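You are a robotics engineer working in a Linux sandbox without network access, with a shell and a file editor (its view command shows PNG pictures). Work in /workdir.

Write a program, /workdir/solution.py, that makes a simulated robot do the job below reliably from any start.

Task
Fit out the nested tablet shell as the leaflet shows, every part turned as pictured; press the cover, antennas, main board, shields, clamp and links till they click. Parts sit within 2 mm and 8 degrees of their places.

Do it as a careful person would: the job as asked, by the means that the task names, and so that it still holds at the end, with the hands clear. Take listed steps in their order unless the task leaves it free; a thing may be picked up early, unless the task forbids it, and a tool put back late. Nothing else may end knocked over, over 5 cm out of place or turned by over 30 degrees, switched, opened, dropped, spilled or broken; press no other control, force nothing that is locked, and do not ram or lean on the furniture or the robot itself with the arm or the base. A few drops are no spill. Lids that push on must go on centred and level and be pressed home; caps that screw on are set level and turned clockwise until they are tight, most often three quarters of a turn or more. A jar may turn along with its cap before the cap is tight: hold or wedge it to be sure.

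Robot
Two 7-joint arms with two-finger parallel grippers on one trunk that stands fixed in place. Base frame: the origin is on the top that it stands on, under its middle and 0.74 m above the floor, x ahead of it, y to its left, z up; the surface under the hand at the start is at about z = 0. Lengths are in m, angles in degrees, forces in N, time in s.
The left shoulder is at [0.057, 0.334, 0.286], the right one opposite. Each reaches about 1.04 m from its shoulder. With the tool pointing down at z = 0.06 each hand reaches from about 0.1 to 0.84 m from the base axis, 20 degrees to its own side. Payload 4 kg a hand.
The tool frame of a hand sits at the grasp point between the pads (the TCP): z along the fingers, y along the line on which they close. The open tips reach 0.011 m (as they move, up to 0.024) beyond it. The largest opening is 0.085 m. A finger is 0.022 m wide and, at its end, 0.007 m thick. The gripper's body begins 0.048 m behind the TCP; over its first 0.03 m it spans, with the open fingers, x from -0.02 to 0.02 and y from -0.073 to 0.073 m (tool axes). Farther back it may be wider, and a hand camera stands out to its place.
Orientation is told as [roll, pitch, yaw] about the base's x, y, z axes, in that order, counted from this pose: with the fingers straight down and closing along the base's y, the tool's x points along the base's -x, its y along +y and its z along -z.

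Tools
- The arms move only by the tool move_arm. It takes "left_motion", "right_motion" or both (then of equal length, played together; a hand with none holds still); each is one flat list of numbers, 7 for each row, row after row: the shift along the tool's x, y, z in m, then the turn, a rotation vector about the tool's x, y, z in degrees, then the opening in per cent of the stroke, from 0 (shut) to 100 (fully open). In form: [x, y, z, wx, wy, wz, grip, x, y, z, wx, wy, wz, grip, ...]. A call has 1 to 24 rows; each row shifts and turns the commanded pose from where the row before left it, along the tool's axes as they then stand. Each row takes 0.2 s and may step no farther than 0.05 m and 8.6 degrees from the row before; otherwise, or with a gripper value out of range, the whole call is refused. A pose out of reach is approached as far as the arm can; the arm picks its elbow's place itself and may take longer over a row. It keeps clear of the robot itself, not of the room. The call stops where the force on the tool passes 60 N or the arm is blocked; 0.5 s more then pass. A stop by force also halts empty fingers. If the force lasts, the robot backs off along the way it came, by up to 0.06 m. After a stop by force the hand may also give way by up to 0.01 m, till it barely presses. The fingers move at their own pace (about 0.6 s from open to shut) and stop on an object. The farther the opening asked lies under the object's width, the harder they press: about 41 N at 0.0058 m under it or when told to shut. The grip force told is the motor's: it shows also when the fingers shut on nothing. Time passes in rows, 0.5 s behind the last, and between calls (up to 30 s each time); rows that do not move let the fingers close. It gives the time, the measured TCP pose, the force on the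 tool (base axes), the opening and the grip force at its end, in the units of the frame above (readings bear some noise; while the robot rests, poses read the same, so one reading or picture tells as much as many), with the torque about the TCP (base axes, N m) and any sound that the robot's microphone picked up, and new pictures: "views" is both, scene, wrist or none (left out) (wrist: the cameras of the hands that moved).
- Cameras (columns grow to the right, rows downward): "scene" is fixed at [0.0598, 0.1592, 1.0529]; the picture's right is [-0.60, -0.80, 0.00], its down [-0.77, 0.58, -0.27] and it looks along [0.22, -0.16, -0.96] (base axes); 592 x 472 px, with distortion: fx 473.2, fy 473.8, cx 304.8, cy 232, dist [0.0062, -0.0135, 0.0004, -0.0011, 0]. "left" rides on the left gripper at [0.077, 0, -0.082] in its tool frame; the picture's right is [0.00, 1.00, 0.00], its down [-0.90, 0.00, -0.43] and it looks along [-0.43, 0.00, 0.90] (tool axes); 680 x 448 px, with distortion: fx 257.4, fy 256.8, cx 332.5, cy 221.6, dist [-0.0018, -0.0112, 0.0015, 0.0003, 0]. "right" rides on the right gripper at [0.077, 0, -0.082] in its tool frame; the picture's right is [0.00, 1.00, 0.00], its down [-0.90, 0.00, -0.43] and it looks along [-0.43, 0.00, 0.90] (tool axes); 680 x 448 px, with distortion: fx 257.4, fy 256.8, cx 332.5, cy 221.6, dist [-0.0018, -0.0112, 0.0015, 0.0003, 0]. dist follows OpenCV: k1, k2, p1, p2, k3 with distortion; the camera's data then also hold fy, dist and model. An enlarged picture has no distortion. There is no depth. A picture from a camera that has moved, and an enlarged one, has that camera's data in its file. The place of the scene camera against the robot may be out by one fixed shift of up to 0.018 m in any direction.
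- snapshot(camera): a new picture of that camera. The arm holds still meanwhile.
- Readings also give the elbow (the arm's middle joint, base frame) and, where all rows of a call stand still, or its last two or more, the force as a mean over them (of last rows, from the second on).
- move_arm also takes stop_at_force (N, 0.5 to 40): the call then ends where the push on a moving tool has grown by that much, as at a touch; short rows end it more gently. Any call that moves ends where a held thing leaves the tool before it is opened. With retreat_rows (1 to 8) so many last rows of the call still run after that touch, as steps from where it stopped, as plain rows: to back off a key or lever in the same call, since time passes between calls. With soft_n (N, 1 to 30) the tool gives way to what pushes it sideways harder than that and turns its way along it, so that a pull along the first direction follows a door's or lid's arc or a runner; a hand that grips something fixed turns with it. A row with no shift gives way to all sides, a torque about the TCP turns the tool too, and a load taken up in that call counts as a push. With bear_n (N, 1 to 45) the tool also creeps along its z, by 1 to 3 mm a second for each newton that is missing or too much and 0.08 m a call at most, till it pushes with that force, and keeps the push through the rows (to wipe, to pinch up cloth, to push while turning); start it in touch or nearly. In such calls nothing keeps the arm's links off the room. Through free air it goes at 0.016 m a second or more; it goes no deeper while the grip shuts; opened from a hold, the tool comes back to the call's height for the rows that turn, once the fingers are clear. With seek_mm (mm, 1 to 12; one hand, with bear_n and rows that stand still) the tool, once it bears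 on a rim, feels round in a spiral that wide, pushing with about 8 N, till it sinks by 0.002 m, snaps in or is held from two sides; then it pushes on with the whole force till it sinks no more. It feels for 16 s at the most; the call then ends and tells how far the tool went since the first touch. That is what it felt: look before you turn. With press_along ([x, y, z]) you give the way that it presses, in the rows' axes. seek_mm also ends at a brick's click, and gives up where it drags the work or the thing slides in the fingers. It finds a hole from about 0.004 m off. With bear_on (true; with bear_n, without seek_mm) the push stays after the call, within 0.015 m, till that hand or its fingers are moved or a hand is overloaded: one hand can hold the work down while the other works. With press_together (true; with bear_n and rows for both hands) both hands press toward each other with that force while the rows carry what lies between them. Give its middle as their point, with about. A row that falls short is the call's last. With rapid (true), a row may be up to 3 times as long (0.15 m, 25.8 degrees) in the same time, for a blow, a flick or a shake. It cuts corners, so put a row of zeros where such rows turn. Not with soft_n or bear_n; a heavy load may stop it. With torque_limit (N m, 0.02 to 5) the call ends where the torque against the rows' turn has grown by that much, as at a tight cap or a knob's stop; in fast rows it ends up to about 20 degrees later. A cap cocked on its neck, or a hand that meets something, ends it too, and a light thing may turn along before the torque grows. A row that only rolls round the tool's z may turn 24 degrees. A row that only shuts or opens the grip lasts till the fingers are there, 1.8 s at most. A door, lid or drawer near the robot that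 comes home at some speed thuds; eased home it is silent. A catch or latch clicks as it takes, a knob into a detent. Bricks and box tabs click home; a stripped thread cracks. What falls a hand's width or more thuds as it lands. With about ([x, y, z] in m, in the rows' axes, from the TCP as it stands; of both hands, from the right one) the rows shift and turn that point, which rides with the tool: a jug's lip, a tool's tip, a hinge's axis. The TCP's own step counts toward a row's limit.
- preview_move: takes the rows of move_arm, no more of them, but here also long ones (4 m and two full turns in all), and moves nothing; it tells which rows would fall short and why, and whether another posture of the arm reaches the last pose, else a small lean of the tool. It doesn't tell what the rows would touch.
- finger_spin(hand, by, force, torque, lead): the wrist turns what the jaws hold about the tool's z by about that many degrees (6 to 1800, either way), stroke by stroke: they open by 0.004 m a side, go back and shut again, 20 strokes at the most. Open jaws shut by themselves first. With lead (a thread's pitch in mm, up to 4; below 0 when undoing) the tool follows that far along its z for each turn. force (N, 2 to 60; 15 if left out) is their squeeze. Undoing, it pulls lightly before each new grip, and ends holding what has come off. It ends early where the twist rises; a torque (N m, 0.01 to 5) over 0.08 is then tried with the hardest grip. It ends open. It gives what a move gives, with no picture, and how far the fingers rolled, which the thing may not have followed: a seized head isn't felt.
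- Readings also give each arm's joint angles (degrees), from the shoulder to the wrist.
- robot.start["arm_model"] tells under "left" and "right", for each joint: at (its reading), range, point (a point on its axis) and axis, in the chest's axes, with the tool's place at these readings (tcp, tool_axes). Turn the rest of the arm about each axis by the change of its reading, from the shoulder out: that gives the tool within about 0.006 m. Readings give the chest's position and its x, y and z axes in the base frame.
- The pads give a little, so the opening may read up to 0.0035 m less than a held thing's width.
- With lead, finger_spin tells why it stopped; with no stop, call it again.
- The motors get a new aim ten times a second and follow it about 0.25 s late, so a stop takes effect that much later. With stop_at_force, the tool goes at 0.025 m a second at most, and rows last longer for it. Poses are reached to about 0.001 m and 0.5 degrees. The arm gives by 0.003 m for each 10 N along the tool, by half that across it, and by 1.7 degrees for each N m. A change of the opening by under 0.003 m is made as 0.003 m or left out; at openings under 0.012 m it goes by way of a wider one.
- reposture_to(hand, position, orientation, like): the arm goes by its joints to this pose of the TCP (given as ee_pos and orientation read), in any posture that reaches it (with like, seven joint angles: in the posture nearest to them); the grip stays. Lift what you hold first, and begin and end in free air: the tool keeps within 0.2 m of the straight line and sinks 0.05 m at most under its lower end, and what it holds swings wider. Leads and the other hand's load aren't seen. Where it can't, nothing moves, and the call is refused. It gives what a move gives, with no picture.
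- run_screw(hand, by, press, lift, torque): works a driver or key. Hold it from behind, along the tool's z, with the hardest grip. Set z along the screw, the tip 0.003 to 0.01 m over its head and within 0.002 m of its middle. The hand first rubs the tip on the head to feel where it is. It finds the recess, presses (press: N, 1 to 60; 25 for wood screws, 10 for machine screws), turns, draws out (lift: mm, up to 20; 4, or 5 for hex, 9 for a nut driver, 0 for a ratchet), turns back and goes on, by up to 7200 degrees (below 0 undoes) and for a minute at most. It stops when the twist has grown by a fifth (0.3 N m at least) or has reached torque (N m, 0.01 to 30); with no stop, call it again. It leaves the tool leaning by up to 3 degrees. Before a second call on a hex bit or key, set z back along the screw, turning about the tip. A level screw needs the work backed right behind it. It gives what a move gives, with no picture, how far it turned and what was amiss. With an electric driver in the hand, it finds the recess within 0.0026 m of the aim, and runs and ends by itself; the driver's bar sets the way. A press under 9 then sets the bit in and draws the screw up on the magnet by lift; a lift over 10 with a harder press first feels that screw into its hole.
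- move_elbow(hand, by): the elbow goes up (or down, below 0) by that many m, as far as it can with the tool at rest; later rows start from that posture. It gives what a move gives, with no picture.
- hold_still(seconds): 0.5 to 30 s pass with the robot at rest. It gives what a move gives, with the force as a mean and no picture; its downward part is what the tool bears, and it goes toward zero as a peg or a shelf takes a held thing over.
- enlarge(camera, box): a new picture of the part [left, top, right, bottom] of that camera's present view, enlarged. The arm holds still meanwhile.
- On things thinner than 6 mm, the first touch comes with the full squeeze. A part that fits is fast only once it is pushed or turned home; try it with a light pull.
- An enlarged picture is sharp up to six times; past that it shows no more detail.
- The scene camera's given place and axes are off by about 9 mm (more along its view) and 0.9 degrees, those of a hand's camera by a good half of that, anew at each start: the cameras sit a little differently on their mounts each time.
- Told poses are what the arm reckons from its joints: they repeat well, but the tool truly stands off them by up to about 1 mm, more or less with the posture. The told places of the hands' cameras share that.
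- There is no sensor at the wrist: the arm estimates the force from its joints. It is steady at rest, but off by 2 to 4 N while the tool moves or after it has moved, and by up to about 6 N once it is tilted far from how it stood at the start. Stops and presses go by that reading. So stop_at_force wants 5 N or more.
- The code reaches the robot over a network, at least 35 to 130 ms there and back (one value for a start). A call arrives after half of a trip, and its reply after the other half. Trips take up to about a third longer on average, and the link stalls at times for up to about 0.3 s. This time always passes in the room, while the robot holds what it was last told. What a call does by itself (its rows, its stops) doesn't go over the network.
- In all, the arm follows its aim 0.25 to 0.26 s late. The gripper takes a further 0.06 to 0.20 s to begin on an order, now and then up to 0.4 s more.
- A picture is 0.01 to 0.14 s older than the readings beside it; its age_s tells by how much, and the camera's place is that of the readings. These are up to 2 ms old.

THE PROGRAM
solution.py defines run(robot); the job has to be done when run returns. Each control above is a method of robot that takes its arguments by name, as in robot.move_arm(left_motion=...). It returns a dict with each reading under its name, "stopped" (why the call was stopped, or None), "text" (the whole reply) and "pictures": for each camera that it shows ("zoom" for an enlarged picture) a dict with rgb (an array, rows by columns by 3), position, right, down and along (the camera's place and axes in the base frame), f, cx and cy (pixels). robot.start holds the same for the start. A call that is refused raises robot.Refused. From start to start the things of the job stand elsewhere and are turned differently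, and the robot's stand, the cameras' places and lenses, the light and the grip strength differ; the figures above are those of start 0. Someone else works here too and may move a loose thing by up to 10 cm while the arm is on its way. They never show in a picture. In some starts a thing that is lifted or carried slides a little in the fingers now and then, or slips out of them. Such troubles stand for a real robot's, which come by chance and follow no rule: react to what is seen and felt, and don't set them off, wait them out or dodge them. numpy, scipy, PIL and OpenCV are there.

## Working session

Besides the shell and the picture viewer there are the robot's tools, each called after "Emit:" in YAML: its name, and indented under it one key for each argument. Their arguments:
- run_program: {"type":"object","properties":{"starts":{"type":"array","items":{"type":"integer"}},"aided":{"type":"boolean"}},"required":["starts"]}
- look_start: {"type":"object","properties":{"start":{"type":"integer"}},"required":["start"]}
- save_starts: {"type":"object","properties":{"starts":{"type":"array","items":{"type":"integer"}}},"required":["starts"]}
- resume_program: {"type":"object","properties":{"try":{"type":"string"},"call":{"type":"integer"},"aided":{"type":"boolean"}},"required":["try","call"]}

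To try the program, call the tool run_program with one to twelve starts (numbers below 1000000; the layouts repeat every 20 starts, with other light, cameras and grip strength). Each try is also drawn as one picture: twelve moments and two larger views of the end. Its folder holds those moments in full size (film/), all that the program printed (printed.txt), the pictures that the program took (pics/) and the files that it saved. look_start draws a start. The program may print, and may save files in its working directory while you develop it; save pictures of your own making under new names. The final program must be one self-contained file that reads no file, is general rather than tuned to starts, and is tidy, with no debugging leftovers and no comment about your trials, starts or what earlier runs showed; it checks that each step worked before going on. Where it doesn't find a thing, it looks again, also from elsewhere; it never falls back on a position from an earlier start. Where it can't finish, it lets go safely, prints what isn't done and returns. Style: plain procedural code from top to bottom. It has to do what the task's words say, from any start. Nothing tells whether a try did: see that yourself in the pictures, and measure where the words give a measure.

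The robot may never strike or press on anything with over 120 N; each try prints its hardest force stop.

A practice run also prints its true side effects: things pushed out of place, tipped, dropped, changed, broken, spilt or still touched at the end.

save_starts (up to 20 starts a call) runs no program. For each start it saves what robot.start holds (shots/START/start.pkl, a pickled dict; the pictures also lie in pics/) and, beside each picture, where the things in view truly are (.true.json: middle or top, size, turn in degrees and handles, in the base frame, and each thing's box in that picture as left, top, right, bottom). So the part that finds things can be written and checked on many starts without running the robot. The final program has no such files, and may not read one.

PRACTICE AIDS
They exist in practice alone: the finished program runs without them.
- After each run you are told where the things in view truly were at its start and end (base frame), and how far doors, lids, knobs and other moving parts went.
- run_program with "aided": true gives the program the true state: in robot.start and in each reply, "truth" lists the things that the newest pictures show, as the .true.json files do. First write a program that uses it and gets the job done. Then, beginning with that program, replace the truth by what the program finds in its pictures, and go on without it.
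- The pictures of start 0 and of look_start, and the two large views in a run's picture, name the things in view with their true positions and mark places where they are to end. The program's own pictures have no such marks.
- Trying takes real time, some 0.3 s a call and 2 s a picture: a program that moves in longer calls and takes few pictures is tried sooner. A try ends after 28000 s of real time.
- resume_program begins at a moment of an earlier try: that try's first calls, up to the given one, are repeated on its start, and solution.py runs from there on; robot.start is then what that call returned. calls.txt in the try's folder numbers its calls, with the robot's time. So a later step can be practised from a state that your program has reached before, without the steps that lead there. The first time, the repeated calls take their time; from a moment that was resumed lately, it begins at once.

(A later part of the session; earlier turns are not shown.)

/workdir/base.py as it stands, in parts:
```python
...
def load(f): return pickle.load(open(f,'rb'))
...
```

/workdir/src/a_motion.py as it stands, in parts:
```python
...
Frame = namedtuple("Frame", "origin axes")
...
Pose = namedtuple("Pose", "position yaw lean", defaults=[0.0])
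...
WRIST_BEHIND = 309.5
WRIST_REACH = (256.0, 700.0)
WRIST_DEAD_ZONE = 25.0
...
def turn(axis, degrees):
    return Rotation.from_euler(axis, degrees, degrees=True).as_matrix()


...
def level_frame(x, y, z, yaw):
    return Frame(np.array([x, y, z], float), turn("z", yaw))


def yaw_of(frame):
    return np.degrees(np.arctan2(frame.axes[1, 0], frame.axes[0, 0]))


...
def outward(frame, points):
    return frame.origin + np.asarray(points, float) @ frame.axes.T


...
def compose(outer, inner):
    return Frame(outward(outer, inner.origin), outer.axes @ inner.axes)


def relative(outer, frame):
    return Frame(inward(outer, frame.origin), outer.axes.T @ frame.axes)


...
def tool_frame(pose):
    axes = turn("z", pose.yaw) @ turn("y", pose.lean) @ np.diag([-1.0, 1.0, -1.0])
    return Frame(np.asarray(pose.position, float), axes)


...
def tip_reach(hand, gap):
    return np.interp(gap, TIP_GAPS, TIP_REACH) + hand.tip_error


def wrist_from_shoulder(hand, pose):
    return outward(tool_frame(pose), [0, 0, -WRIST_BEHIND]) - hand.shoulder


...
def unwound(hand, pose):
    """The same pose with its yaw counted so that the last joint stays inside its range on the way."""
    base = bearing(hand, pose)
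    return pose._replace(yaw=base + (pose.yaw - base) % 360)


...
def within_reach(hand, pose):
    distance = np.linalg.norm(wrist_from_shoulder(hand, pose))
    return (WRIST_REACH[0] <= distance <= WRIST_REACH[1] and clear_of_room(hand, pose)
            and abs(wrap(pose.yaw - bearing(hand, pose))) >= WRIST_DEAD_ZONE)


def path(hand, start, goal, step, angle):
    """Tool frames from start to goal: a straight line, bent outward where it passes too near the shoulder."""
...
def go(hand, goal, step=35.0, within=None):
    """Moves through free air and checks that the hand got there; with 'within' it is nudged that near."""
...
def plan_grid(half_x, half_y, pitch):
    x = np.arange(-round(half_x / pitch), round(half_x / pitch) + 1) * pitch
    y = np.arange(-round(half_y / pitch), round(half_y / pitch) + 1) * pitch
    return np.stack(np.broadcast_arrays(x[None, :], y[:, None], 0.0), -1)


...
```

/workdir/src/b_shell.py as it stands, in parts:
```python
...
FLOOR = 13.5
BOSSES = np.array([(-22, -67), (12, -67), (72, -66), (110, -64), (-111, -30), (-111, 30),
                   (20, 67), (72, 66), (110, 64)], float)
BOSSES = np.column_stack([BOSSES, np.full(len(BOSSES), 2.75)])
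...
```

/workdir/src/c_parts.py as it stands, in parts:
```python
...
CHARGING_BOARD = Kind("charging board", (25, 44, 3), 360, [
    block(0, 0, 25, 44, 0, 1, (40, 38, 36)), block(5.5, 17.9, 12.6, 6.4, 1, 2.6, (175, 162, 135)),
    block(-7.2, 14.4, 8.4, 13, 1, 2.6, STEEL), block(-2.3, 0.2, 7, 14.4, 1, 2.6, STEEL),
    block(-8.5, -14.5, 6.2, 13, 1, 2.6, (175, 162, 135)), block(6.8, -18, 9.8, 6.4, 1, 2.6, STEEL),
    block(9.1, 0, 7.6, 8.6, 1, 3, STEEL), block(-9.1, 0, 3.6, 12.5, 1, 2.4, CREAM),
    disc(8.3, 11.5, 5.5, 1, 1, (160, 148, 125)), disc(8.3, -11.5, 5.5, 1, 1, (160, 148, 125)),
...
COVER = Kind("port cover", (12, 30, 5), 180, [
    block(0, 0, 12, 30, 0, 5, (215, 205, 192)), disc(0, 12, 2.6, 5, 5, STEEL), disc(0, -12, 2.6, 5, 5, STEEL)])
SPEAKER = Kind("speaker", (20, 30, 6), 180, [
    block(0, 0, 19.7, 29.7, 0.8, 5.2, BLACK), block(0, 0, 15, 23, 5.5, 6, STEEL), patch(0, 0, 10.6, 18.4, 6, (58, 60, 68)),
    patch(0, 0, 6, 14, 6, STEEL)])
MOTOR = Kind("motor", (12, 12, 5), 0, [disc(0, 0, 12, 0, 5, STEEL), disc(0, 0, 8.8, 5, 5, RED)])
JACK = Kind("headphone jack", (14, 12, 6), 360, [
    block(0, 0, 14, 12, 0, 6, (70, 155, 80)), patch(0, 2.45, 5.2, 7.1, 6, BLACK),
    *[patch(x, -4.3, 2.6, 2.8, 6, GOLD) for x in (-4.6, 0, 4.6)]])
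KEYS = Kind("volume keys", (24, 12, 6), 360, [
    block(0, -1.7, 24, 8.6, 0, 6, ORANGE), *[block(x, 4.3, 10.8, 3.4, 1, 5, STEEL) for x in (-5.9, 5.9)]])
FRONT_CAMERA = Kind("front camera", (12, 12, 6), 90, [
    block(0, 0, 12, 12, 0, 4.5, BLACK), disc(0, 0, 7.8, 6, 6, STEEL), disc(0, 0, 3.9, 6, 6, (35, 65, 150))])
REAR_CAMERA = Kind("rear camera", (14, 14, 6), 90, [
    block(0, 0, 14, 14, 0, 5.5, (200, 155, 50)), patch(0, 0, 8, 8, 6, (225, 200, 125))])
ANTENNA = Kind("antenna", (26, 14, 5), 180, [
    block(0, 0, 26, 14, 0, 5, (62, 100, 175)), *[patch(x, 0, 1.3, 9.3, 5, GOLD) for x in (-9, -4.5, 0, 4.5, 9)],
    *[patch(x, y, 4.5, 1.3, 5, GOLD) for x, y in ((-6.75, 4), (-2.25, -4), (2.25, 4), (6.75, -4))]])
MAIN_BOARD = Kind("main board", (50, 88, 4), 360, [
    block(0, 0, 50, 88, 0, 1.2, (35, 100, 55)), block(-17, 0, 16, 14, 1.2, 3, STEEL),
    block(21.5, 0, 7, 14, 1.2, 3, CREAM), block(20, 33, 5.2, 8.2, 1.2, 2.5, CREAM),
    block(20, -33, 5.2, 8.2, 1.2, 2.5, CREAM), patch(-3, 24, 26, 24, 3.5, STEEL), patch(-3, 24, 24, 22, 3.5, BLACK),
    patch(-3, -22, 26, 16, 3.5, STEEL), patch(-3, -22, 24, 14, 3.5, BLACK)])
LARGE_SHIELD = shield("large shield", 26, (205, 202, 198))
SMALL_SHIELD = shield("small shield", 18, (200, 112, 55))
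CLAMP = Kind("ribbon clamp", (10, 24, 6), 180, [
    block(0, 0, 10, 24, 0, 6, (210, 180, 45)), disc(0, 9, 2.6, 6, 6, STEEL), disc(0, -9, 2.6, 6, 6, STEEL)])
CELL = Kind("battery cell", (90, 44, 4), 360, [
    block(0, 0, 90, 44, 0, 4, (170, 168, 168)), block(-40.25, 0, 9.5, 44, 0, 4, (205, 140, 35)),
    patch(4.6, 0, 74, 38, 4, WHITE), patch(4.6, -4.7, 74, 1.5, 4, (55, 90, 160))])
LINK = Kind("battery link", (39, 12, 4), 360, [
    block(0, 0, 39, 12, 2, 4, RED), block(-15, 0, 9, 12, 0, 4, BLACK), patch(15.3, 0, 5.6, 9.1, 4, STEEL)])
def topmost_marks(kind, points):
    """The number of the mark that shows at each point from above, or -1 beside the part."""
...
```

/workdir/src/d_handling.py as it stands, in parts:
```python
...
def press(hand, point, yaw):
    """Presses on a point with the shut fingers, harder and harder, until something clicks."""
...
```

View /workdir/v/m.png

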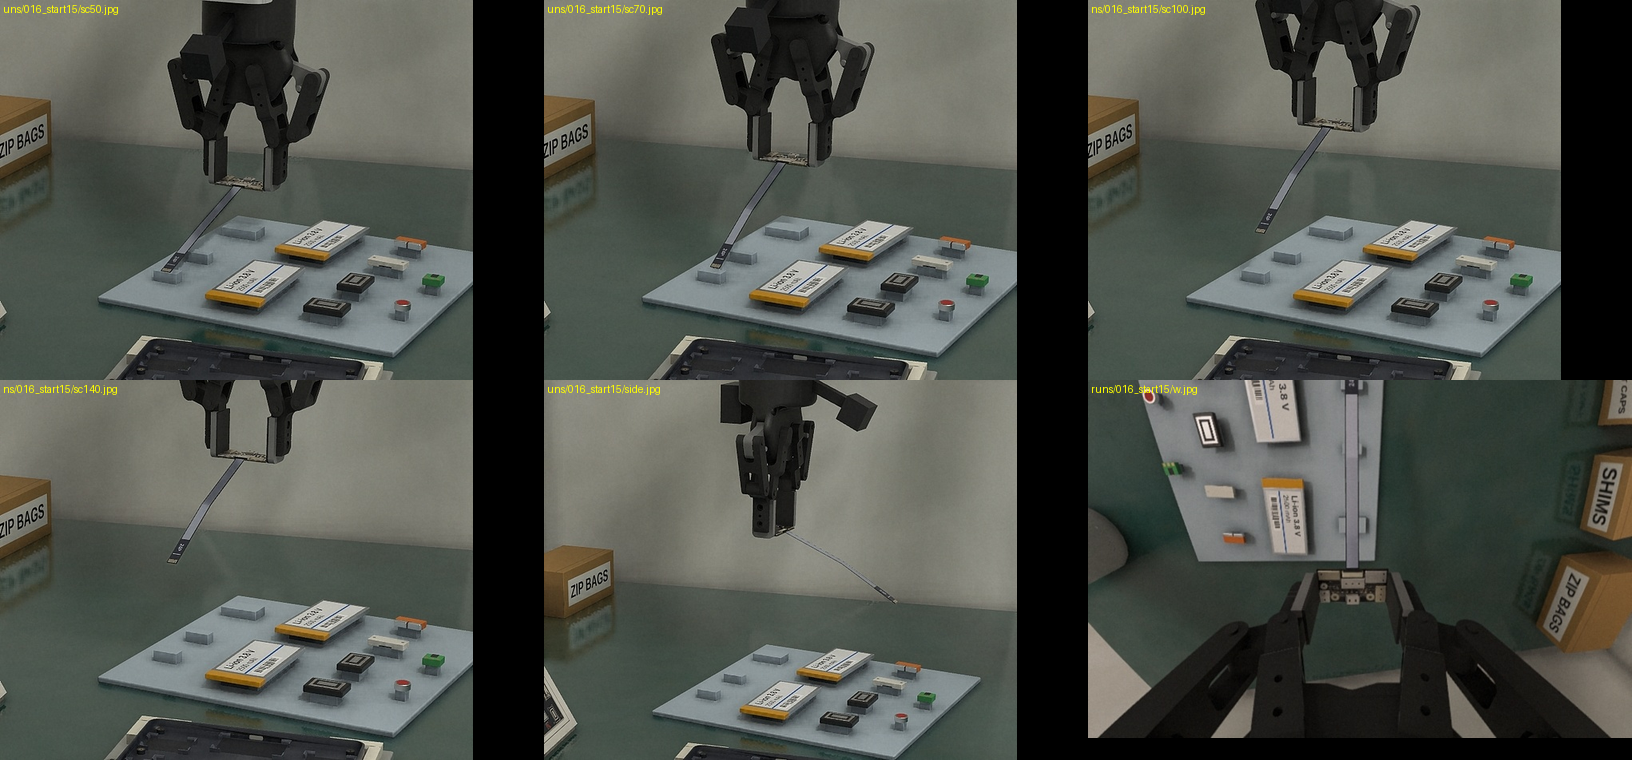

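```bash
cd /workdir
python3 - <<'EOF'
import pickle,numpy as np
np.set_printoptions(precision=3,suppress=True,linewidth=200)
L=pickle.load(open('v/layouts.pkl','rb'))
print(type(L)); k=list(L)[0] if isinstance(L,dict) else 0
print(L[k])
s=pickle.load(open('shots/3/start.pkl','rb'))
for k,v in s['arm_model']['left'].items(): print(k,v)
for i in range(20):
    s=pickle.load(open(f'shots/{i}/start.pkl','rb'))
    print(i,s['chest position'],np.round(s['arm_model']['left']['point'][1],3),np.round(s['arm_model']['right']['point'][1],3),s['chest axes'][0])
EOF
```

```text
<class 'dict'>
{'shell': (array([488.5,  42.6,  13.5]), array([[ 0.,  1.,  0.],
       [-1.,  0., -0.],
       [-0.,  0.,  1.]])), 'rearcam': (array([266.013, 265.622]), -59.0), 'frontcam': (array([230.551, 341.829]), -73.0), 'clamp': (array([257.867, 396.151]), -69.0), 'main': (array([394., 314.]), -63.0), 'lsh': (array([389.354, 395.807]), 25.0), 'ssh': (array([360.265, 457.304]), -68.0), 'ant1': (array([316.482, 274.503]), -62.0), 'ant2': (array([288.789, 328.854]), 25.0), 'link1': (array([329.152, 372.989]), -61.0), 'link2': (array([299.591, 437.612]), -69.0), 'chg': (array([ 401., -368.]), 74.0), 'motor': (array([ 255., -193.]), -106.0), 'jack': (array([ 237., -254.]), 166.0), 'keys': (array([ 261., -342.]), -20.0), 'cell1': (array([ 366., -220.]), -104.0), 'cell2': (array([ 330., -339.]), -108.0), 'spk1': (array([ 308., -177.]), -103.0), 'spk2': (array([ 293., -235.]), -14.0), 'cover': (array([ 273., -290.]), -109.0)}
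at [35.25, 46.25, -10.13, 40.86, 7.49, 93.47, 138.26]
range [[-175.0, 175.0], [-126.0, 126.0], [-175.0, 175.0], [2.0, 145.0], [-175.0, 175.0], [-117.0, 117.0], [-175.0, 175.0]]
point [[0.06, 0.33, -0.1283], [0.0631, 0.3344, 0.0], [0.1909, 0.2519, 0.1455], [0.3108, 0.1595, 0.2918], [0.4615, 0.016, 0.3046], [0.5401, -0.0547, 0.3107], [0.54, -0.0542, 0.1433]]
axis [[0.0, 0.0, -1.0], [0.5771, 0.8167, 0.0], [0.59, -0.4169, 0.6915], [0.6674, 0.7338, -0.1271], [0.7435, -0.6663, 0.0577], [0.6672, 0.7448, 0.0031], [0.0, 0.0042, -1.0]]
slides [False, False, False, False, False, False, False]
tcp [0.54, -0.0536, 0.0012]
tool_axes [[-1.0, 0.0019, 0.0], [0.0019, 1.0, 0.0042], [0.0, 0.0042, -1.0]]
0 [0.0002, -0.0, 0.2858] [0.057 0.334 0.   ] [ 0.06  -0.335  0.   ] [1.0, 0.0004, 0.0]
1 [-0.0, -0.0, 0.2858] [0.062 0.335 0.   ] [ 0.062 -0.335  0.   ] [1.0, 0.0004, 0.0]
2 [-0.0001, 0.0, 0.2858] [0.06  0.335 0.   ] [ 0.061 -0.335  0.   ] [1.0, 0.0, 0.0]
3 [0.0, -0.0, 0.2858] [0.063 0.334 0.   ] [ 0.058 -0.335  0.   ] [1.0, 0.0, 0.0]
4 [0.0, -0.0001, 0.2859] [0.06  0.335 0.   ] [ 0.064 -0.334  0.   ] [1.0, 0.0004, 0.0]
5 [0.0002, 0.0001, 0.286] [0.056 0.334 0.   ] [ 0.06  -0.335  0.   ] [1.0, 0.0004, 0.0]
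6 [0.0001, -0.0001, 0.2859] [0.059 0.335 0.   ] [ 0.062 -0.335  0.   ] [1.0, 0.0004, 0.0]
7 [0.0001, 0.0, 0.2857] [0.056 0.334 0.   ] [ 0.06  -0.335  0.   ] [1.0, 0.0004, 0.0]
8 [-0.0, 0.0001, 0.2858] [0.064 0.333 0.   ] [ 0.055 -0.33   0.   ] [1.0, 0.0004, 0.0]
9 [0.0001, -0.0001, 0.2857] [0.059 0.335 0.   ] [ 0.06  -0.335  0.   ] [1.0, 0.0, 0.0]
10 [-0.0001, 0.0, 0.2859] [0.062 0.335 0.   ] [ 0.064 -0.334  0.   ] [1.0, 0.0, 0.0]
11 [-0.0, 0.0, 0.286] [0.057 0.334 0.   ] [ 0.058 -0.335  0.   ] [1.0, 0.0004, 0.0]
12 [-0.0001, -0.0001, 0.2858] [0.058 0.335 0.   ] [ 0.058 -0.335  0.   ] [1.0, 0.0004, 0.0]
13 [-0.0001, 0.0001, 0.2857] [0.058 0.335 0.   ] [ 0.06  -0.335  0.   ] [1.0, 0.0004, 0.0]
14 [0.0001, 0.0, 0.2857] [0.058 0.335 0.   ] [ 0.06  -0.335  0.   ] [1.0, 0.0004, 0.0]
15 [-0.0002, 0.0001, 0.286] [0.057 0.335 0.   ] [ 0.06  -0.335  0.   ] [1.0, 0.0004, 0.0]
16 [-0.0001, 0.0, 0.2857] [0.06  0.335 0.   ] [ 0.061 -0.335  0.   ] [1.0, 0.0004, 0.0]
17 [-0.0001, -0.0001, 0.2858] [0.062 0.335 0.   ] [ 0.062 -0.335  0.   ] [1.0, 0.0004, 0.0]
18 [-0.0002, -0.0001, 0.2859] [0.056 0.334 0.   ] [ 0.062 -0.335  0.   ] [1.0, 0.0, 0.0]
19 [-0.0001, 0.0001, 0.2858] [0.057 0.334 0.   ] [ 0.06  -0.335  0.   ] [1.0, 0.0004, 0.0]
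```

```bash
cd /workdir && python3 - <<'EOF'
import pickle,numpy as np
np.set_printoptions(precision=0,suppress=True,linewidth=200)
L=pickle.load(open('v/layouts.pkl','rb'))
seats=dict(chg=(102.5,0),cover=(108.5,0),spk1=(90,53),spk2=(90,-53),motor=(48,-62),jack=(48,63),keys=(-16,63),rearcam=(-96,59),frontcam=(-96,-59),ant1=(-62,59),ant2=(-62,-59),main=(-73,0),lsh=(-76,24),ssh=(-76,-22),clamp=(-37,0),cell1=(19,31),cell2=(19,-31),link1=(-38,33),link2=(-38,-33))
SH=np.array([[59,334.5],[59,-334.5]])
for i,l in L.items():
    o,A=l['shell']
    left=np.mean([l[k][0] for k in ('rearcam','frontcam','clamp','main','lsh','ssh','ant1','ant2','link1','link2')],0)
    right=np.mean([l[k][0] for k in ('chg','motor','jack','keys','cell1','cell2','spk1','spk2','cover')],0)
    print(i,'shell',o[:2],round(np.degrees(np.arctan2(A[1,0],A[0,0]))),'left',left,'right',right,'mid',(left+right)/2, 'chg',l['chg'][1],'main',l['main'][1])
EOF
```

```text
0 shell [488.  43.] -90 left [313. 358.] right [ 303. -269.] mid [308.  45.] chg 74.0 main -63.0
1 shell [320.  30.] -90 left [267. 418.] right [ 271. -219.] mid [269.  99.] chg 72.0 main -81.0
2 shell [319.  37.] -90 left [371. 382.] right [ 261. -322.] mid [316.  30.] chg 95.0 main -98.0
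3 shell [ 276. -222.] -90 left [201. 110.] right [ 229. -530.] mid [ 215. -210.] chg 84.0 main -106.0
4 shell [265. 137.] -90 left [283. 441.] right [ 300. -213.] mid [292. 114.] chg 89.0 main -102.0
5 shell [327.  31.] -90 left [293. 328.] right [ 236. -274.] mid [265.  27.] chg 76.0 main -98.0
6 shell [314.  26.] -90 left [325. 366.] right [ 257. -341.] mid [291.  13.] chg 116.0 main -103.0
7 shell [315.  27.] -90 left [342. 378.] right [ 315. -294.] mid [329.  42.] chg 72.0 main -81.0
8 shell [ 273. -222.] -90 left [239.  68.] right [ 167. -584.] mid [ 203. -258.] chg 121.0 main -73.0
9 shell [319.  30.] -90 left [328. 382.] right [ 317. -297.] mid [322.  42.] chg 80.0 main -58.0
10 shell [318. 235.] -90 left [296. 521.] right [ 224. -107.] mid [260. 207.] chg 116.0 main -78.0
11 shell [427. -52.] -90 left [285. 321.] right [ 295. -304.] mid [290.   9.] chg 95.0 main -61.0
12 shell [330. -27.] -90 left [311. 299.] right [ 244. -325.] mid [278. -13.] chg 98.0 main -93.0
13 shell [322.  38.] -90 left [329. 340.] right [ 300. -267.] mid [314.  37.] chg 94.0 main -87.0
14 shell [475.  35.] -90 left [259. 311.] right [ 333. -287.] mid [296.  12.] chg 93.0 main -74.0
15 shell [313.  24.] -90 left [322. 345.] right [ 296. -287.] mid [309.  29.] chg 78.0 main -64.0
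16 shell [318.  30.] -90 left [272. 358.] right [ 314. -298.] mid [293.  30.] chg 102.0 main -102.0
17 shell [325. 123.] -90 left [341. 437.] right [ 280. -205.] mid [310. 116.] chg 68.0 main -89.0
18 shell [321.  36.] -90 left [308. 372.] right [ 298. -272.] mid [303.  50.] chg 87.0 main -89.0
19 shell [483.  23.] -90 left [253. 363.] right [ 246. -333.] mid [250.  15.] chg 100.0 main -77.0
```

```bash
cd /workdir && cat > p1.py <<'EOF'
import pickle,numpy as np,glob
exec(open('src/a_motion.py').read())
np.set_printoptions(precision=0,suppress=True,linewidth=200)
L=pickle.load(open('v/layouts.pkl','rb'))
seats=dict(chg=(102.5,0,0,360),cover=(108.5,0,0,180),spk1=(90,53,90,180),spk2=(90,-53,90,180),motor=(48,-62,90,15),jack=(48,63,90,360),keys=(-16,63,90,360),rearcam=(-96,59,90,90),frontcam=(-96,-59,90,90),ant1=(-62,59,90,180),ant2=(-62,-59,90,180),main=(-73,0,90,360),lsh=(-76,24,0,180),ssh=(-76,-22,0,180),clamp=(-37,0,0,180),cell1=(19,31,0,360),cell2=(19,-31,0,360),link1=(-38,33,0,360),link2=(-38,-33,0,360))
import sys
WRIST_REACH=(float(sys.argv[1]),float(sys.argv[2]))
for i,l in L.items():
    o,A=l['shell']
    if i in (0,11,14,19): o=np.array([320,30,13.5])
    S=Frame(o,A)
    hands=[SimpleNamespace(name=n,shoulder=np.array([59,s*334.5,286]),shell=S) for n,s in (('L',1),('R',-1))]
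    out=[]
    for k,(x,y,gy,per) in seats.items():
        p,yaw=l[k]
        if k=='chg': yaw+=180
        best=None
        def pose(p,yaw,lean):
            P=Pose(np.array([p[0],p[1],14.0]),yaw,lean); return P._replace(position=outward(tool_frame(P),[0,0,-22]))
        sp=outward(S,[x,y,0])
        for lean in sorted(range(-35,36,5),key=abs):
            for h in hands:
                for f in (0,180):
                    if not within_reach(h,pose(sp,-90+gy+f,lean)): continue
                    for sy in range(0,360,per):
                        if within_reach(h,pose(p,yaw+gy+f+sy,lean)) and best is None: best=(h.name,lean)
        pv=''.join(h.name for h in hands if any(within_reach(h,pose(p,a,0)) for a in (0,90,180,270)))
        sv=''.join(h.name for h in hands if any(within_reach(h,pose(sp,a,0)) for a in (0,90,180,270)))
        own='R' if k in('chg','cover','spk1','spk2','motor','jack','keys','cell1','cell2') else 'L'
        if best is None or best[1]!=0: out.append('%s:%s[%s>%s]'%(k,'%s%d'%best if best else 'NONE',pv,sv))
        elif best[0]!=own and own not in pv+'' : out.append('%s:x'%k)
    print(i,' '.join(out))
EOF
python3 p1.py 252 715
```

```text
0 cover:x motor:x jack:x keys:x rearcam:x frontcam:x ant2:x clamp:R-10[>LR]
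1 cover:x jack:x keys:x rearcam:x frontcam:R15[>LR] ant1:x ant2:R10[>LR] clamp:L-10[>LR] cell2:x
2 cover:x spk1:x spk2:x motor:x jack:x keys:L10[>LR] rearcam:x main:R-10[>LR] lsh:NONE[L>LR]
3 chg:R-20[R>L] cover:R-25[R>L] spk1:NONE[>LR] spk2:R-15[>L] motor:R-15[>L] jack:L30[>LR] frontcam:x clamp:x cell2:R-15[R>L] link2:L-5[R>L]
4 cover:x jack:x keys:x rearcam:R10[>LR] frontcam:L-15[>R] ant1:NONE[>LR] ant2:L-15[>R] main:L-5[L>R] ssh:L-10[L>R] link2:L-5[L>R]
5 cover:x spk1:x spk2:x motor:x jack:x keys:x rearcam:x frontcam:R-5[>LR] ant1:x ant2:x clamp:L-10[>LR] cell2:x
6 cover:L5[>LR] spk1:x spk2:x motor:x jack:L5[>LR] keys:R-5[>LR] rearcam:x frontcam:L-10[>LR] ant1:x ant2:R5[>LR] lsh:L5[>LR] cell1:x
7 cover:x motor:x jack:x keys:L-5[>LR] rearcam:x frontcam:L-10[>LR] main:R-10[L>LR]
8 chg:R-30[R>L] cover:R-25[R>L] spk1:NONE[>LR] spk2:R-15[R>L] motor:R-20[>L] keys:R-5[R>LR] cell1:R-10[>LR] cell2:NONE[R>L]
9 cover:x motor:x jack:x keys:L10[>LR] rearcam:x frontcam:R-5[>LR] clamp:L-15[>LR]
10 jack:x keys:R10[L>LR] rearcam:R-20[>L] frontcam:L-10[L>R] ant1:L-5[>LR] ant2:L-10[L>R] ssh:L-10[L>R] link2:L-10[L>R]
11 cover:x spk1:x spk2:x motor:x jack:x keys:R-10[>LR] rearcam:x frontcam:x ant2:x clamp:x link1:x link2:R-15[>LR]
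12 cover:x spk1:x spk2:x motor:x jack:x keys:L10[>LR] rearcam:x frontcam:x ant1:x ant2:x clamp:R5[>LR] cell1:x cell2:R-5[>LR]
13 cover:x spk2:x motor:x jack:x keys:L5[>LR] rearcam:x frontcam:R5[>LR] ant2:x lsh:L10[>LR] clamp:L-5[>LR]
14 motor:x jack:x rearcam:x frontcam:x ant1:x ant2:x clamp:x link1:x link2:R-10[>LR]
15 cover:x spk2:x motor:x jack:x keys:L-5[>LR] rearcam:x frontcam:x ant2:x clamp:R-10[>LR]
16 cover:x spk2:x motor:x jack:x rearcam:x frontcam:R10[>LR] ant1:x ant2:x clamp:L-10[>LR] link1:L-5[>LR]
17 cover:x jack:x keys:x rearcam:R5[>LR] frontcam:L-5[>R] lsh:L10[>LR]
18 cover:x spk2:x motor:x jack:x keys:L-5[>LR] rearcam:x frontcam:R10[>LR] ant1:x ant2:R5[>LR] clamp:L-5[>LR]
19 cover:L5[>LR] spk1:x spk2:x motor:x jack:x keys:R-15[>LR] rearcam:x frontcam:x ant1:x ant2:x clamp:R10[>LR] cell1:x link1:R-10[>LR] link2:L-10[>LR]
```

View /workdir/v/shellmap.png

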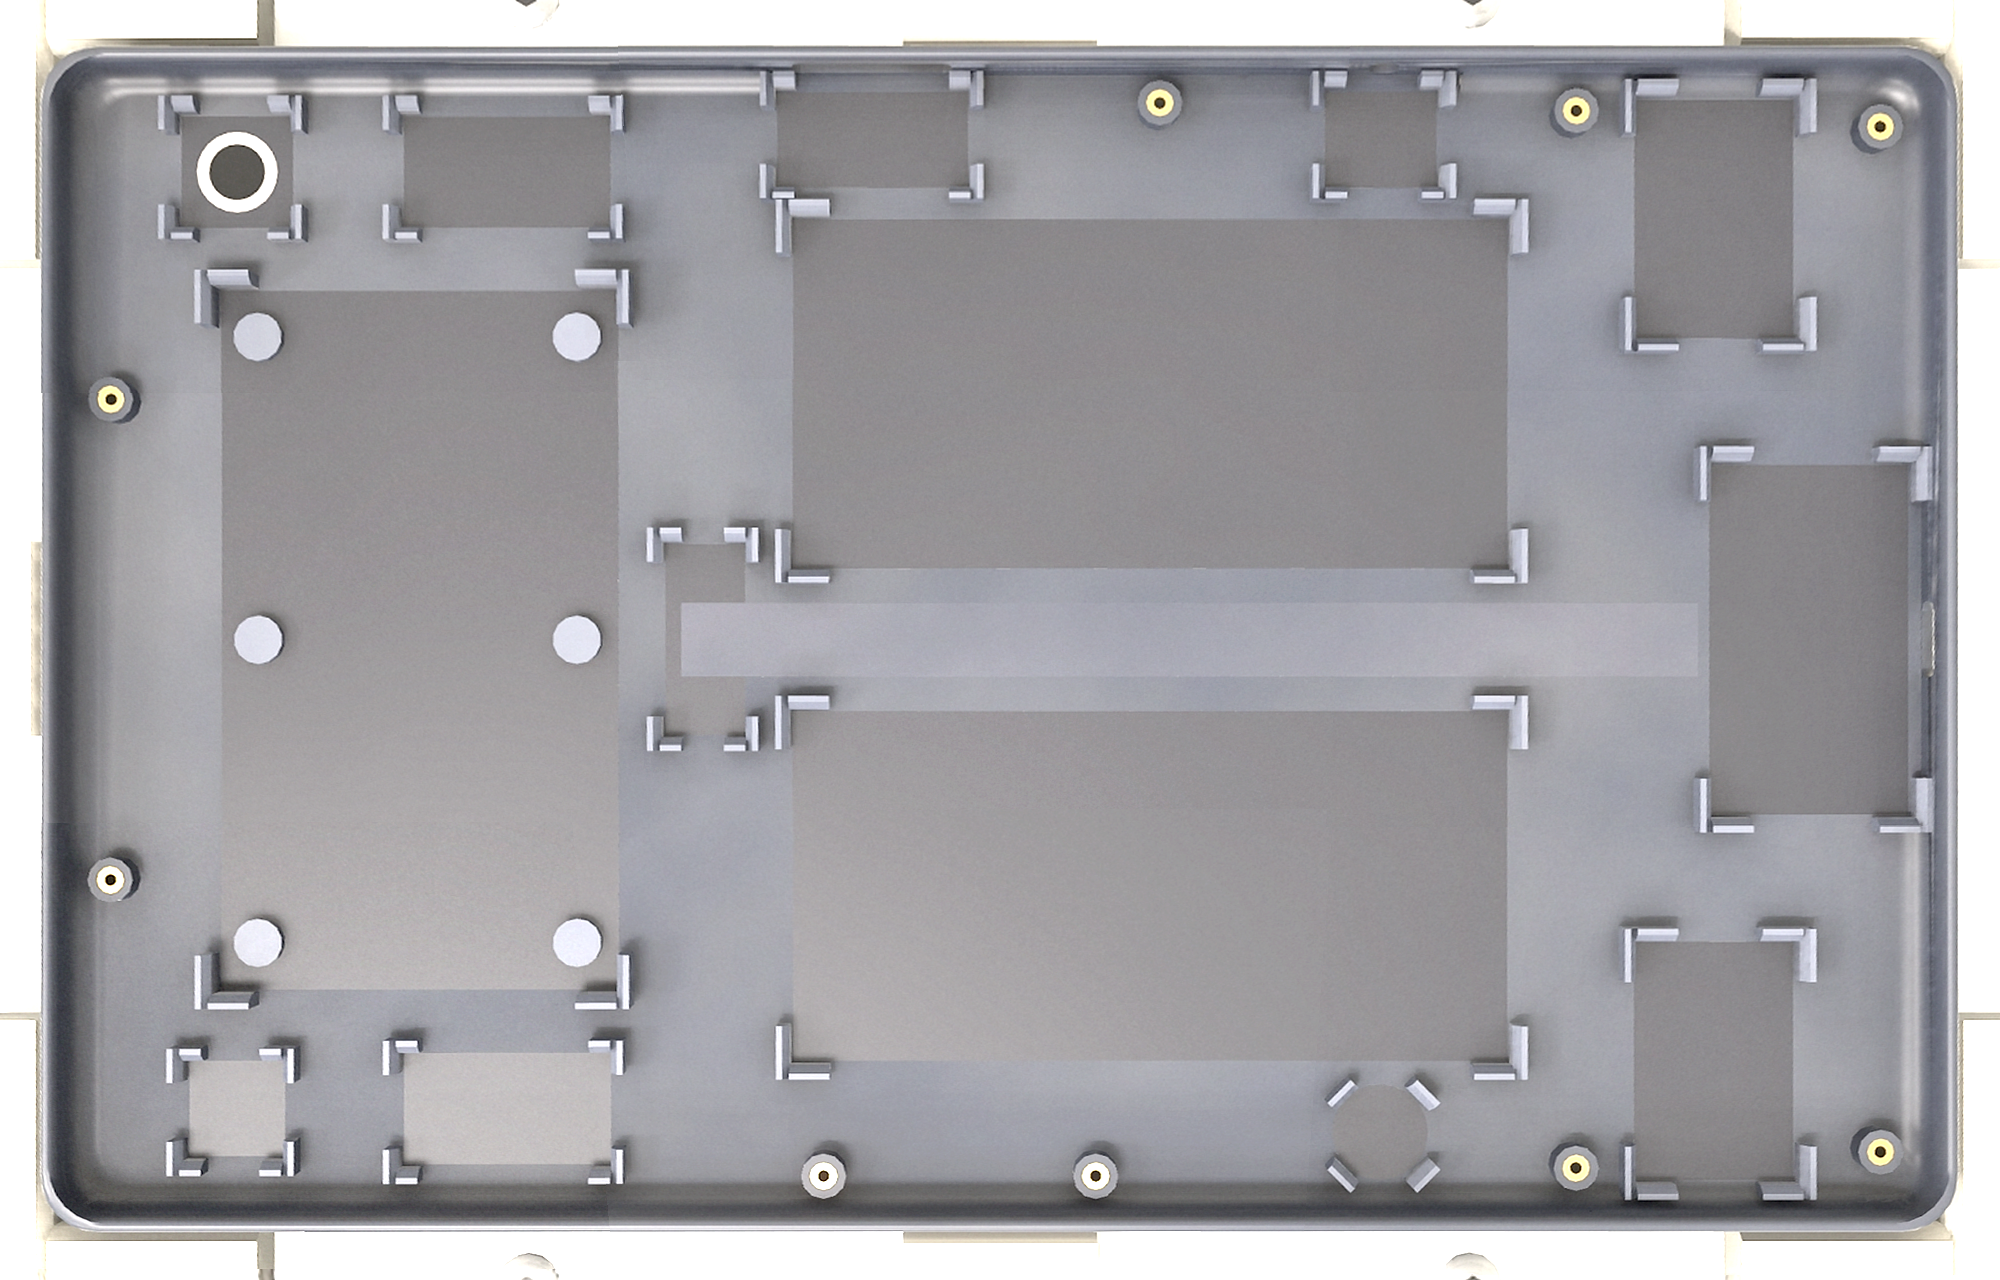

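```bash
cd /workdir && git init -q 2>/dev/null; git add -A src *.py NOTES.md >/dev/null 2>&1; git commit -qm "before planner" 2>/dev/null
git rm -q --cached src/d_handling.py; mv src/d_handling.py old_handling.txt
cat > src/d_plan.py <<'EOF'

# ---------------------------------------------------------------- the leaflet's steps

# A part's place in the shell's frame, the height of the brackets round it, the hand's yaw
# against it (0 closes the fingers across the shell) and, if it clicks, where along it to press.
Seat = namedtuple("Seat", "kind x y level brackets closing press", defaults=[None])

SEATS = [
    Seat(CHARGING_BOARD, 102.5, 0, 0, 2.5, 0),
    Seat(COVER, 108.5, 0, 3.0, 0, 0, press=-2),
    Seat(SPEAKER, 90, 53, 0, 2.5, 90),
    Seat(SPEAKER, 90, -53, 0, 2.5, 90),
    Seat(MOTOR, 48, -62, 0, 2.5, 90),
    Seat(JACK, 48, 63, 0, 2.5, 90),
    Seat(KEYS, -16, 63, 0, 2.5, 90),
    Seat(FRONT_CAMERA, -96, -59, 0, 2.5, 90),
    Seat(REAR_CAMERA, -96, 59, 0, 2.5, 90),
    Seat(ANTENNA, -62, 59, 0, 2.5, 90, press=0),
    Seat(ANTENNA, -62, -59, 0, 2.5, 90, press=0),
    Seat(MAIN_BOARD, -73, 0, 1.5, 4.0, 90, press=0),
    Seat(LARGE_SHIELD, -76, 24, 2.7, 0, 0, press=0),
    Seat(SMALL_SHIELD, -76, -22, 2.7, 0, 0, press=0),
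    Seat(CLAMP, -37, 0, 0.3, 2.5, 0, press=0),
    Seat(CELL, 19, 31, 0, 2.5, 0),
    Seat(CELL, 19, -31, 0, 2.5, 0),
    Seat(LINK, -38, 33, 3.0, 0, 0, press=-5),
    Seat(LINK, -38, -33, 3.0, 0, 0, press=-5),
]


def frame_of(seat):
    return level_frame(seat.x, seat.y, seat.level, 0)


# ---------------------------------------------------------------- planning, in the shell's frame

# How a part is held: the hand's yaw against it and its lean, the fingertips' middle in the part's
# frame, the part's width there, and how far above its goal the fingers have to let it go.
Grip = namedtuple("Grip", "yaw lean tips width drop")
# One carry of a part by one hand.
Carry = namedtuple("Carry", "cost hand start goal grip")

MAT_LEVEL, TABLE_LEVEL, STAND_LEVEL = 5 - FLOOR, -FLOOR, 13 - FLOOR
RELIEF_HALF, RELIEF_PITCH = np.array([135, 90]), 0.25
FINGER_WIDTH, FINGER_THICKNESS, PLAY = 22.0, 7.0, 6.0
LEANS = (0, -5, 5, -10, 10, -15, 15, -20, 20, -25, 25, -30, -35)
RESTING_COST = 4.0


def relief_of(fitted):
    """A map of how high the shell, and the parts already in it, stand over its floor."""
    points = plan_grid(*RELIEF_HALF, RELIEF_PITCH)
    relief = np.where(np.any(np.abs(points[..., :2]) > [115.5, 70.5], -1), 8.0, 0.0)
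    for boss in BOSSES:
        relief[np.linalg.norm(points[..., :2] - boss[:2], axis=-1) < 3] = boss[2]
    for seat in SEATS:
        local = points - [seat.x, seat.y, 0]
        beyond = np.abs(local[..., :2]) - np.array(seat.kind.size[:2]) / 2
        arm = 5.2 if min(seat.kind.size[:2]) >= 20 else 3.0
        brackets = (beyond.min(-1) > -arm) & (np.abs(beyond.max(-1) - 1.1) < 0.8)
        relief = np.maximum(relief, seat.brackets * brackets)
        if seat in fitted:
            near = beyond.max(-1) < 0
            tops = np.array([mark.top for mark in seat.kind.marks] + [0])[topmost_marks(seat.kind, local[near])]
            relief[near] = np.maximum(relief[near], seat.level + tops)
    return relief


def ground_at(relief, frame, points):
    """How high the ground stands at points round a part, counted from the part's foot."""
    places = outward(frame, points)[..., :2]
    cells = np.rint((np.clip(places, -RELIEF_HALF, RELIEF_HALF) + RELIEF_HALF) / RELIEF_PITCH).astype(int)
    in_nest = np.all(np.abs(places) < RELIEF_HALF, -1)
    return np.where(in_nest, relief[cells[..., 1], cells[..., 0]], min(frame.origin[2], MAT_LEVEL)) - frame.origin[2]


def best_grip(kind, start, goal, yaw, lean, relief):
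    """Slides the fingers along the part to where they get the deepest hold that fits at both ends; with its cost."""
    body, axes = kind.marks[0], turn("z", yaw)
    length, width, _ = np.abs([2 * body.half_x, 2 * body.half_y, 0] @ axes)
    side = np.linspace(-0.5, 0.5, 41) * (2 if body.round else length - 1)
    shifts = np.arange(-round(length / 2 + 8), round(length / 2 + 8) + 0.1, 0.5)
    half = FINGER_WIDTH / 2 + 0.8
    rim = [(x, 0) for x in np.linspace(-half, half, 25)] + [(x, z) for x in (-half, half) for z in range(1, 12)]
    across = width / 2 + np.linspace(0.7, FINGER_THICKNESS + PLAY / 2 + 0.5, 11)
    fingers = np.array([(x, y, z) for x, z in rim for y in (*across, *-across)]) @ turn("y", lean).T
    points = [body.x, body.y, 0] + (fingers + np.outer(shifts, [1, 0, 0])[:, None]) @ axes.T
    at_start, at_goal = ((ground_at(relief, end, points) - fingers[:, 2]).max(1) + 0.3 for end in (start, goal))
    along, sine, cosine = side - shifts[:, None], np.sin(np.radians(lean)), np.cos(np.radians(lean))
    outside = (np.abs(along) * cosine - FINGER_WIDTH / 2 + 1) / max(abs(sine), 0.01)
    underside = np.maximum(-along * sine / cosine, np.where(along * sine < 0, 100.0 * (outside > 0), outside))
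    lowest = np.percentile(underside, min(100 * 5 / np.ptp(side), 50), axis=1)
    height = np.maximum(np.clip(at_goal, body.top - lowest - 3.5, body.top - lowest - 2.0), at_start)
    bite, drop = body.top - lowest - height, np.maximum(at_goal - height, 0)
    depths = np.clip(body.top - underside - height[:, None], 1e-6, 3)
    off_centre = np.abs(depths @ side / depths.sum(1))
    costs = (0.4 * (3.5 - bite) + 4 * np.maximum(1.9 - bite, 0) + 0.6 * drop + off_centre / 15
             + np.abs(shifts) / 200 + 100 * (bite < 0.5) + 100 * (drop > 4.5))
    best = costs.argmin()
    tips = [body.x, body.y, height[best]] + axes[:, 0] * shifts[best]
    return costs[best], Grip(yaw, lean, tips, width, drop[best])


def gripping(hand, frame, grip):
    """The pose of the hand that holds a part at this frame of the base."""
    pose = Pose(outward(frame, grip.tips), yaw_of(frame) + grip.yaw, grip.lean)
    return pose._replace(position=outward(tool_frame(pose), [0, 0, -tip_reach(hand, grip.width)]))


def strain(hand, frame, grip):
    """How awkward it is for a hand to hold a part at this frame; without end if it cannot."""
    pose = gripping(hand, compose(hand.shell, frame), grip)
    if not within_reach(hand, pose):
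        return np.inf
    return max(np.linalg.norm(wrist_from_shoulder(hand, pose)) - 620, 0) / 60


def carries(hands, kind, frame, goal, closings, relief):
    """The ways in which one hand can carry a part to a goal, cheapest first."""
    found = []
    starts = [compose(frame, level_frame(0, 0, 0, spin)) for spin in range(0, 360, kind.period or 30)]
    for hand in hands:
        for yaw in [closing + flip for closing in closings for flip in (0, 180)]:
            kept = 0
            for lean in LEANS:
                rough = Grip(yaw, lean, np.zeros(3), 20.0, 0.0)
                if kept == 3 or strain(hand, goal, rough) == np.inf:
                    continue
                ends = [unwound(hand, gripping(hand, compose(hand.shell, end), rough)).yaw for end in (*starts, goal)]
                swings = np.abs(np.array(ends[:-1]) - ends[-1]) / (30 if kind is CHARGING_BOARD else 200)
                efforts = swings + [strain(hand, start, rough) for start in starts]
                if efforts.min() < np.inf:
                    start = starts[efforts.argmin()]
                    cost, grip = best_grip(kind, start, goal, yaw, lean, relief)
                    cost += strain(hand, start, grip) + strain(hand, goal, grip) + swings[efforts.argmin()] + abs(lean) / 8
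                    found.append(Carry(cost, hand, start, goal, grip))
                    kept += 1
    return sorted((carry for carry in found if carry.cost < 50), key=lambda carry: carry.cost)


def resting_places(kind, relief):
    """Flat places in the two battery bays where a part can be put down, to take it anew."""
    outline = plan_grid(kind.size[0] / 2 - 0.5, kind.size[1] / 2 - 0.5, 0.5)
    bays = [seat for seat in SEATS if seat.kind is CELL]
    for bay in bays:
        for yaw in range(0, kind.period or 1, 45):
            place = level_frame(bay.x, bay.y, 0, yaw)
            ground = ground_at(relief, place, outline)
            if np.ptp(ground) < 0.1:
                yield level_frame(bay.x, bay.y, ground.max(), yaw)


def plan(hands, seat, frame, relief):
    """First carries that bring a part toward its seat: straight there, or by way of a resting place."""
    kind = seat.kind
    options = carries(hands, kind, frame, frame_of(seat), [seat.closing], relief)
    if kind is not CHARGING_BOARD and (len(options) < 2 or options[0].cost > RESTING_COST):
        closings = [0, 90] if max(kind.size) <= 30 else [seat.closing]
        for place in resting_places(kind, relief):
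            onward = carries(hands, kind, place, frame_of(seat), [seat.closing], relief)
            if onward:
                options += [carry._replace(cost=carry.cost + onward[0].cost + RESTING_COST)
                            for carry in carries(hands, kind, frame, place, closings, relief)]
    return sorted(options, key=lambda carry: carry.cost)
EOF
cat > p2.py <<'EOF'
import pickle,numpy as np,glob,sys,time
for f in sorted(glob.glob('src/[a-d]*.py')): exec(open(f).read())
np.set_printoptions(precision=1,suppress=True,linewidth=200)
L=pickle.load(open('v/layouts.pkl','rb'))
names='chg cover spk1 spk2 motor jack keys frontcam rearcam ant1 ant2 main lsh ssh clamp cell1 cell2 link1 link2'.split()
R=[relief_of(SEATS[:n]) for n in range(len(SEATS)+1)]
cv2.imwrite('v/relief.png',np.flipud(R[-1]*28).astype(np.uint8))
for i in map(int,sys.argv[2:]):
    l=L[i]; o,A=l['shell']
    if i in (0,11,14,19): o=np.array([320,30,13.5])
    S=Frame(o,A)
    hands=[SimpleNamespace(name=n,shoulder=np.array([59,s*334.5,286]),shell=S,tip_error=0) for n,s in (('L',1),('R',-1))]
    out=[]
    for n,(k,seat) in enumerate(zip(names,SEATS)):
        p,yaw=l[k]
        F=relative(S,level_frame(*p,13,yaw+(180 if k=='chg' else 0)))
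        t=time.time(); o=plan(hands,seat,F,R[n]); t=time.time()-t
        if not o: out.append(k+':NONE'); continue
        c=o[0]; rest=not np.allclose(c.goal.origin,frame_of(seat).origin) or abs(yaw_of(c.goal))>1
        if sys.argv[1]=='v': print(k,'%.1f'%c.cost,c.hand.name,'rest' if rest else '',c.grip.yaw,c.grip.lean,c.grip.tips,'w',c.grip.width,'drop %.1f'%c.grip.drop,'%.1fs'%t)
        elif rest or c.grip.lean: out.append('%s:%s%d%s(%.1f)'%(k,c.hand.name,c.grip.lean,'*' if rest else '',c.cost))
    print(i,' '.join(out))
EOF
sed -i 's/WRIST_REACH = (256.0, 700.0)/WRIST_REACH = (254.0, 715.0)/' src/a_motion.py
python3 p2.py v 15
```

```text
chg 3.3 R  0 0 [ 0.  0. -1.] w 44.0 drop 3.8 0.2s
cover 1.1 L  0 0 [-5.   0.   1.5] w 30.0 drop 0.0 0.1s
spk1 0.6 L  90 0 [0. 0. 3.] w 19.699999999999992 drop 0.0 0.2s
spk2 1.2 L  90 0 [0. 0. 3.] w 19.699999999999992 drop 0.0 0.2s
motor 0.6 L  90 0 [0.  3.5 2.8] w 11.999999999999996 drop 0.0 0.2s
jack 0.9 L  270 0 [-0.  -4.5  2.8] w 13.999999999999996 drop 0.0 0.1s
keys 2.7 L  90 5 [-0.  -8.7  3.2] w 23.999999999999996 drop 0.0 0.1s
frontcam 2.1 R  90 0 [0.  0.5 2.5] w 11.999999999999996 drop 0.3 0.2s
rearcam 0.6 R  90 0 [-0.  -0.5  2.8] w 13.999999999999996 drop 0.0 0.3s
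ant1 0.7 L  90 0 [-0.  -0.5  2.8] w 25.999999999999996 drop 0.0 0.1s
ant2 1.8 L  270 -5 [0.  0.5 3.1] w 25.999999999999996 drop 0.4 0.1s
main 2.0 L  90 0 [ 0.   0.  -0.8] w 49.99999999999998 drop 2.1 0.4s
lsh 1.0 L  0 0 [6.  0.  0.3] w 26.0 drop 0.0 0.2s
ssh 0.8 L  180 0 [ 6.  -0.   0.3] w 18.000000000000004 drop 0.0 0.3s
clamp 3.1 R  0 10 [-9.5  0.   3.7] w 24.0 drop 0.0 0.2s
cell1 0.1 R  0 0 [0.  0.  0.5] w 44.0 drop 0.0 0.4s
cell2 0.1 R  0 0 [0.  0.  0.5] w 44.0 drop 0.0 0.4s
link1 0.5 L  0 0 [0.  0.  1.3] w 12.0 drop 0.0 0.2s
link2 0.4 L  180 0 [0.  0.  1.3] w 12.000000000000005 drop 0.0 0.2s
15 bash: git: command not found
```

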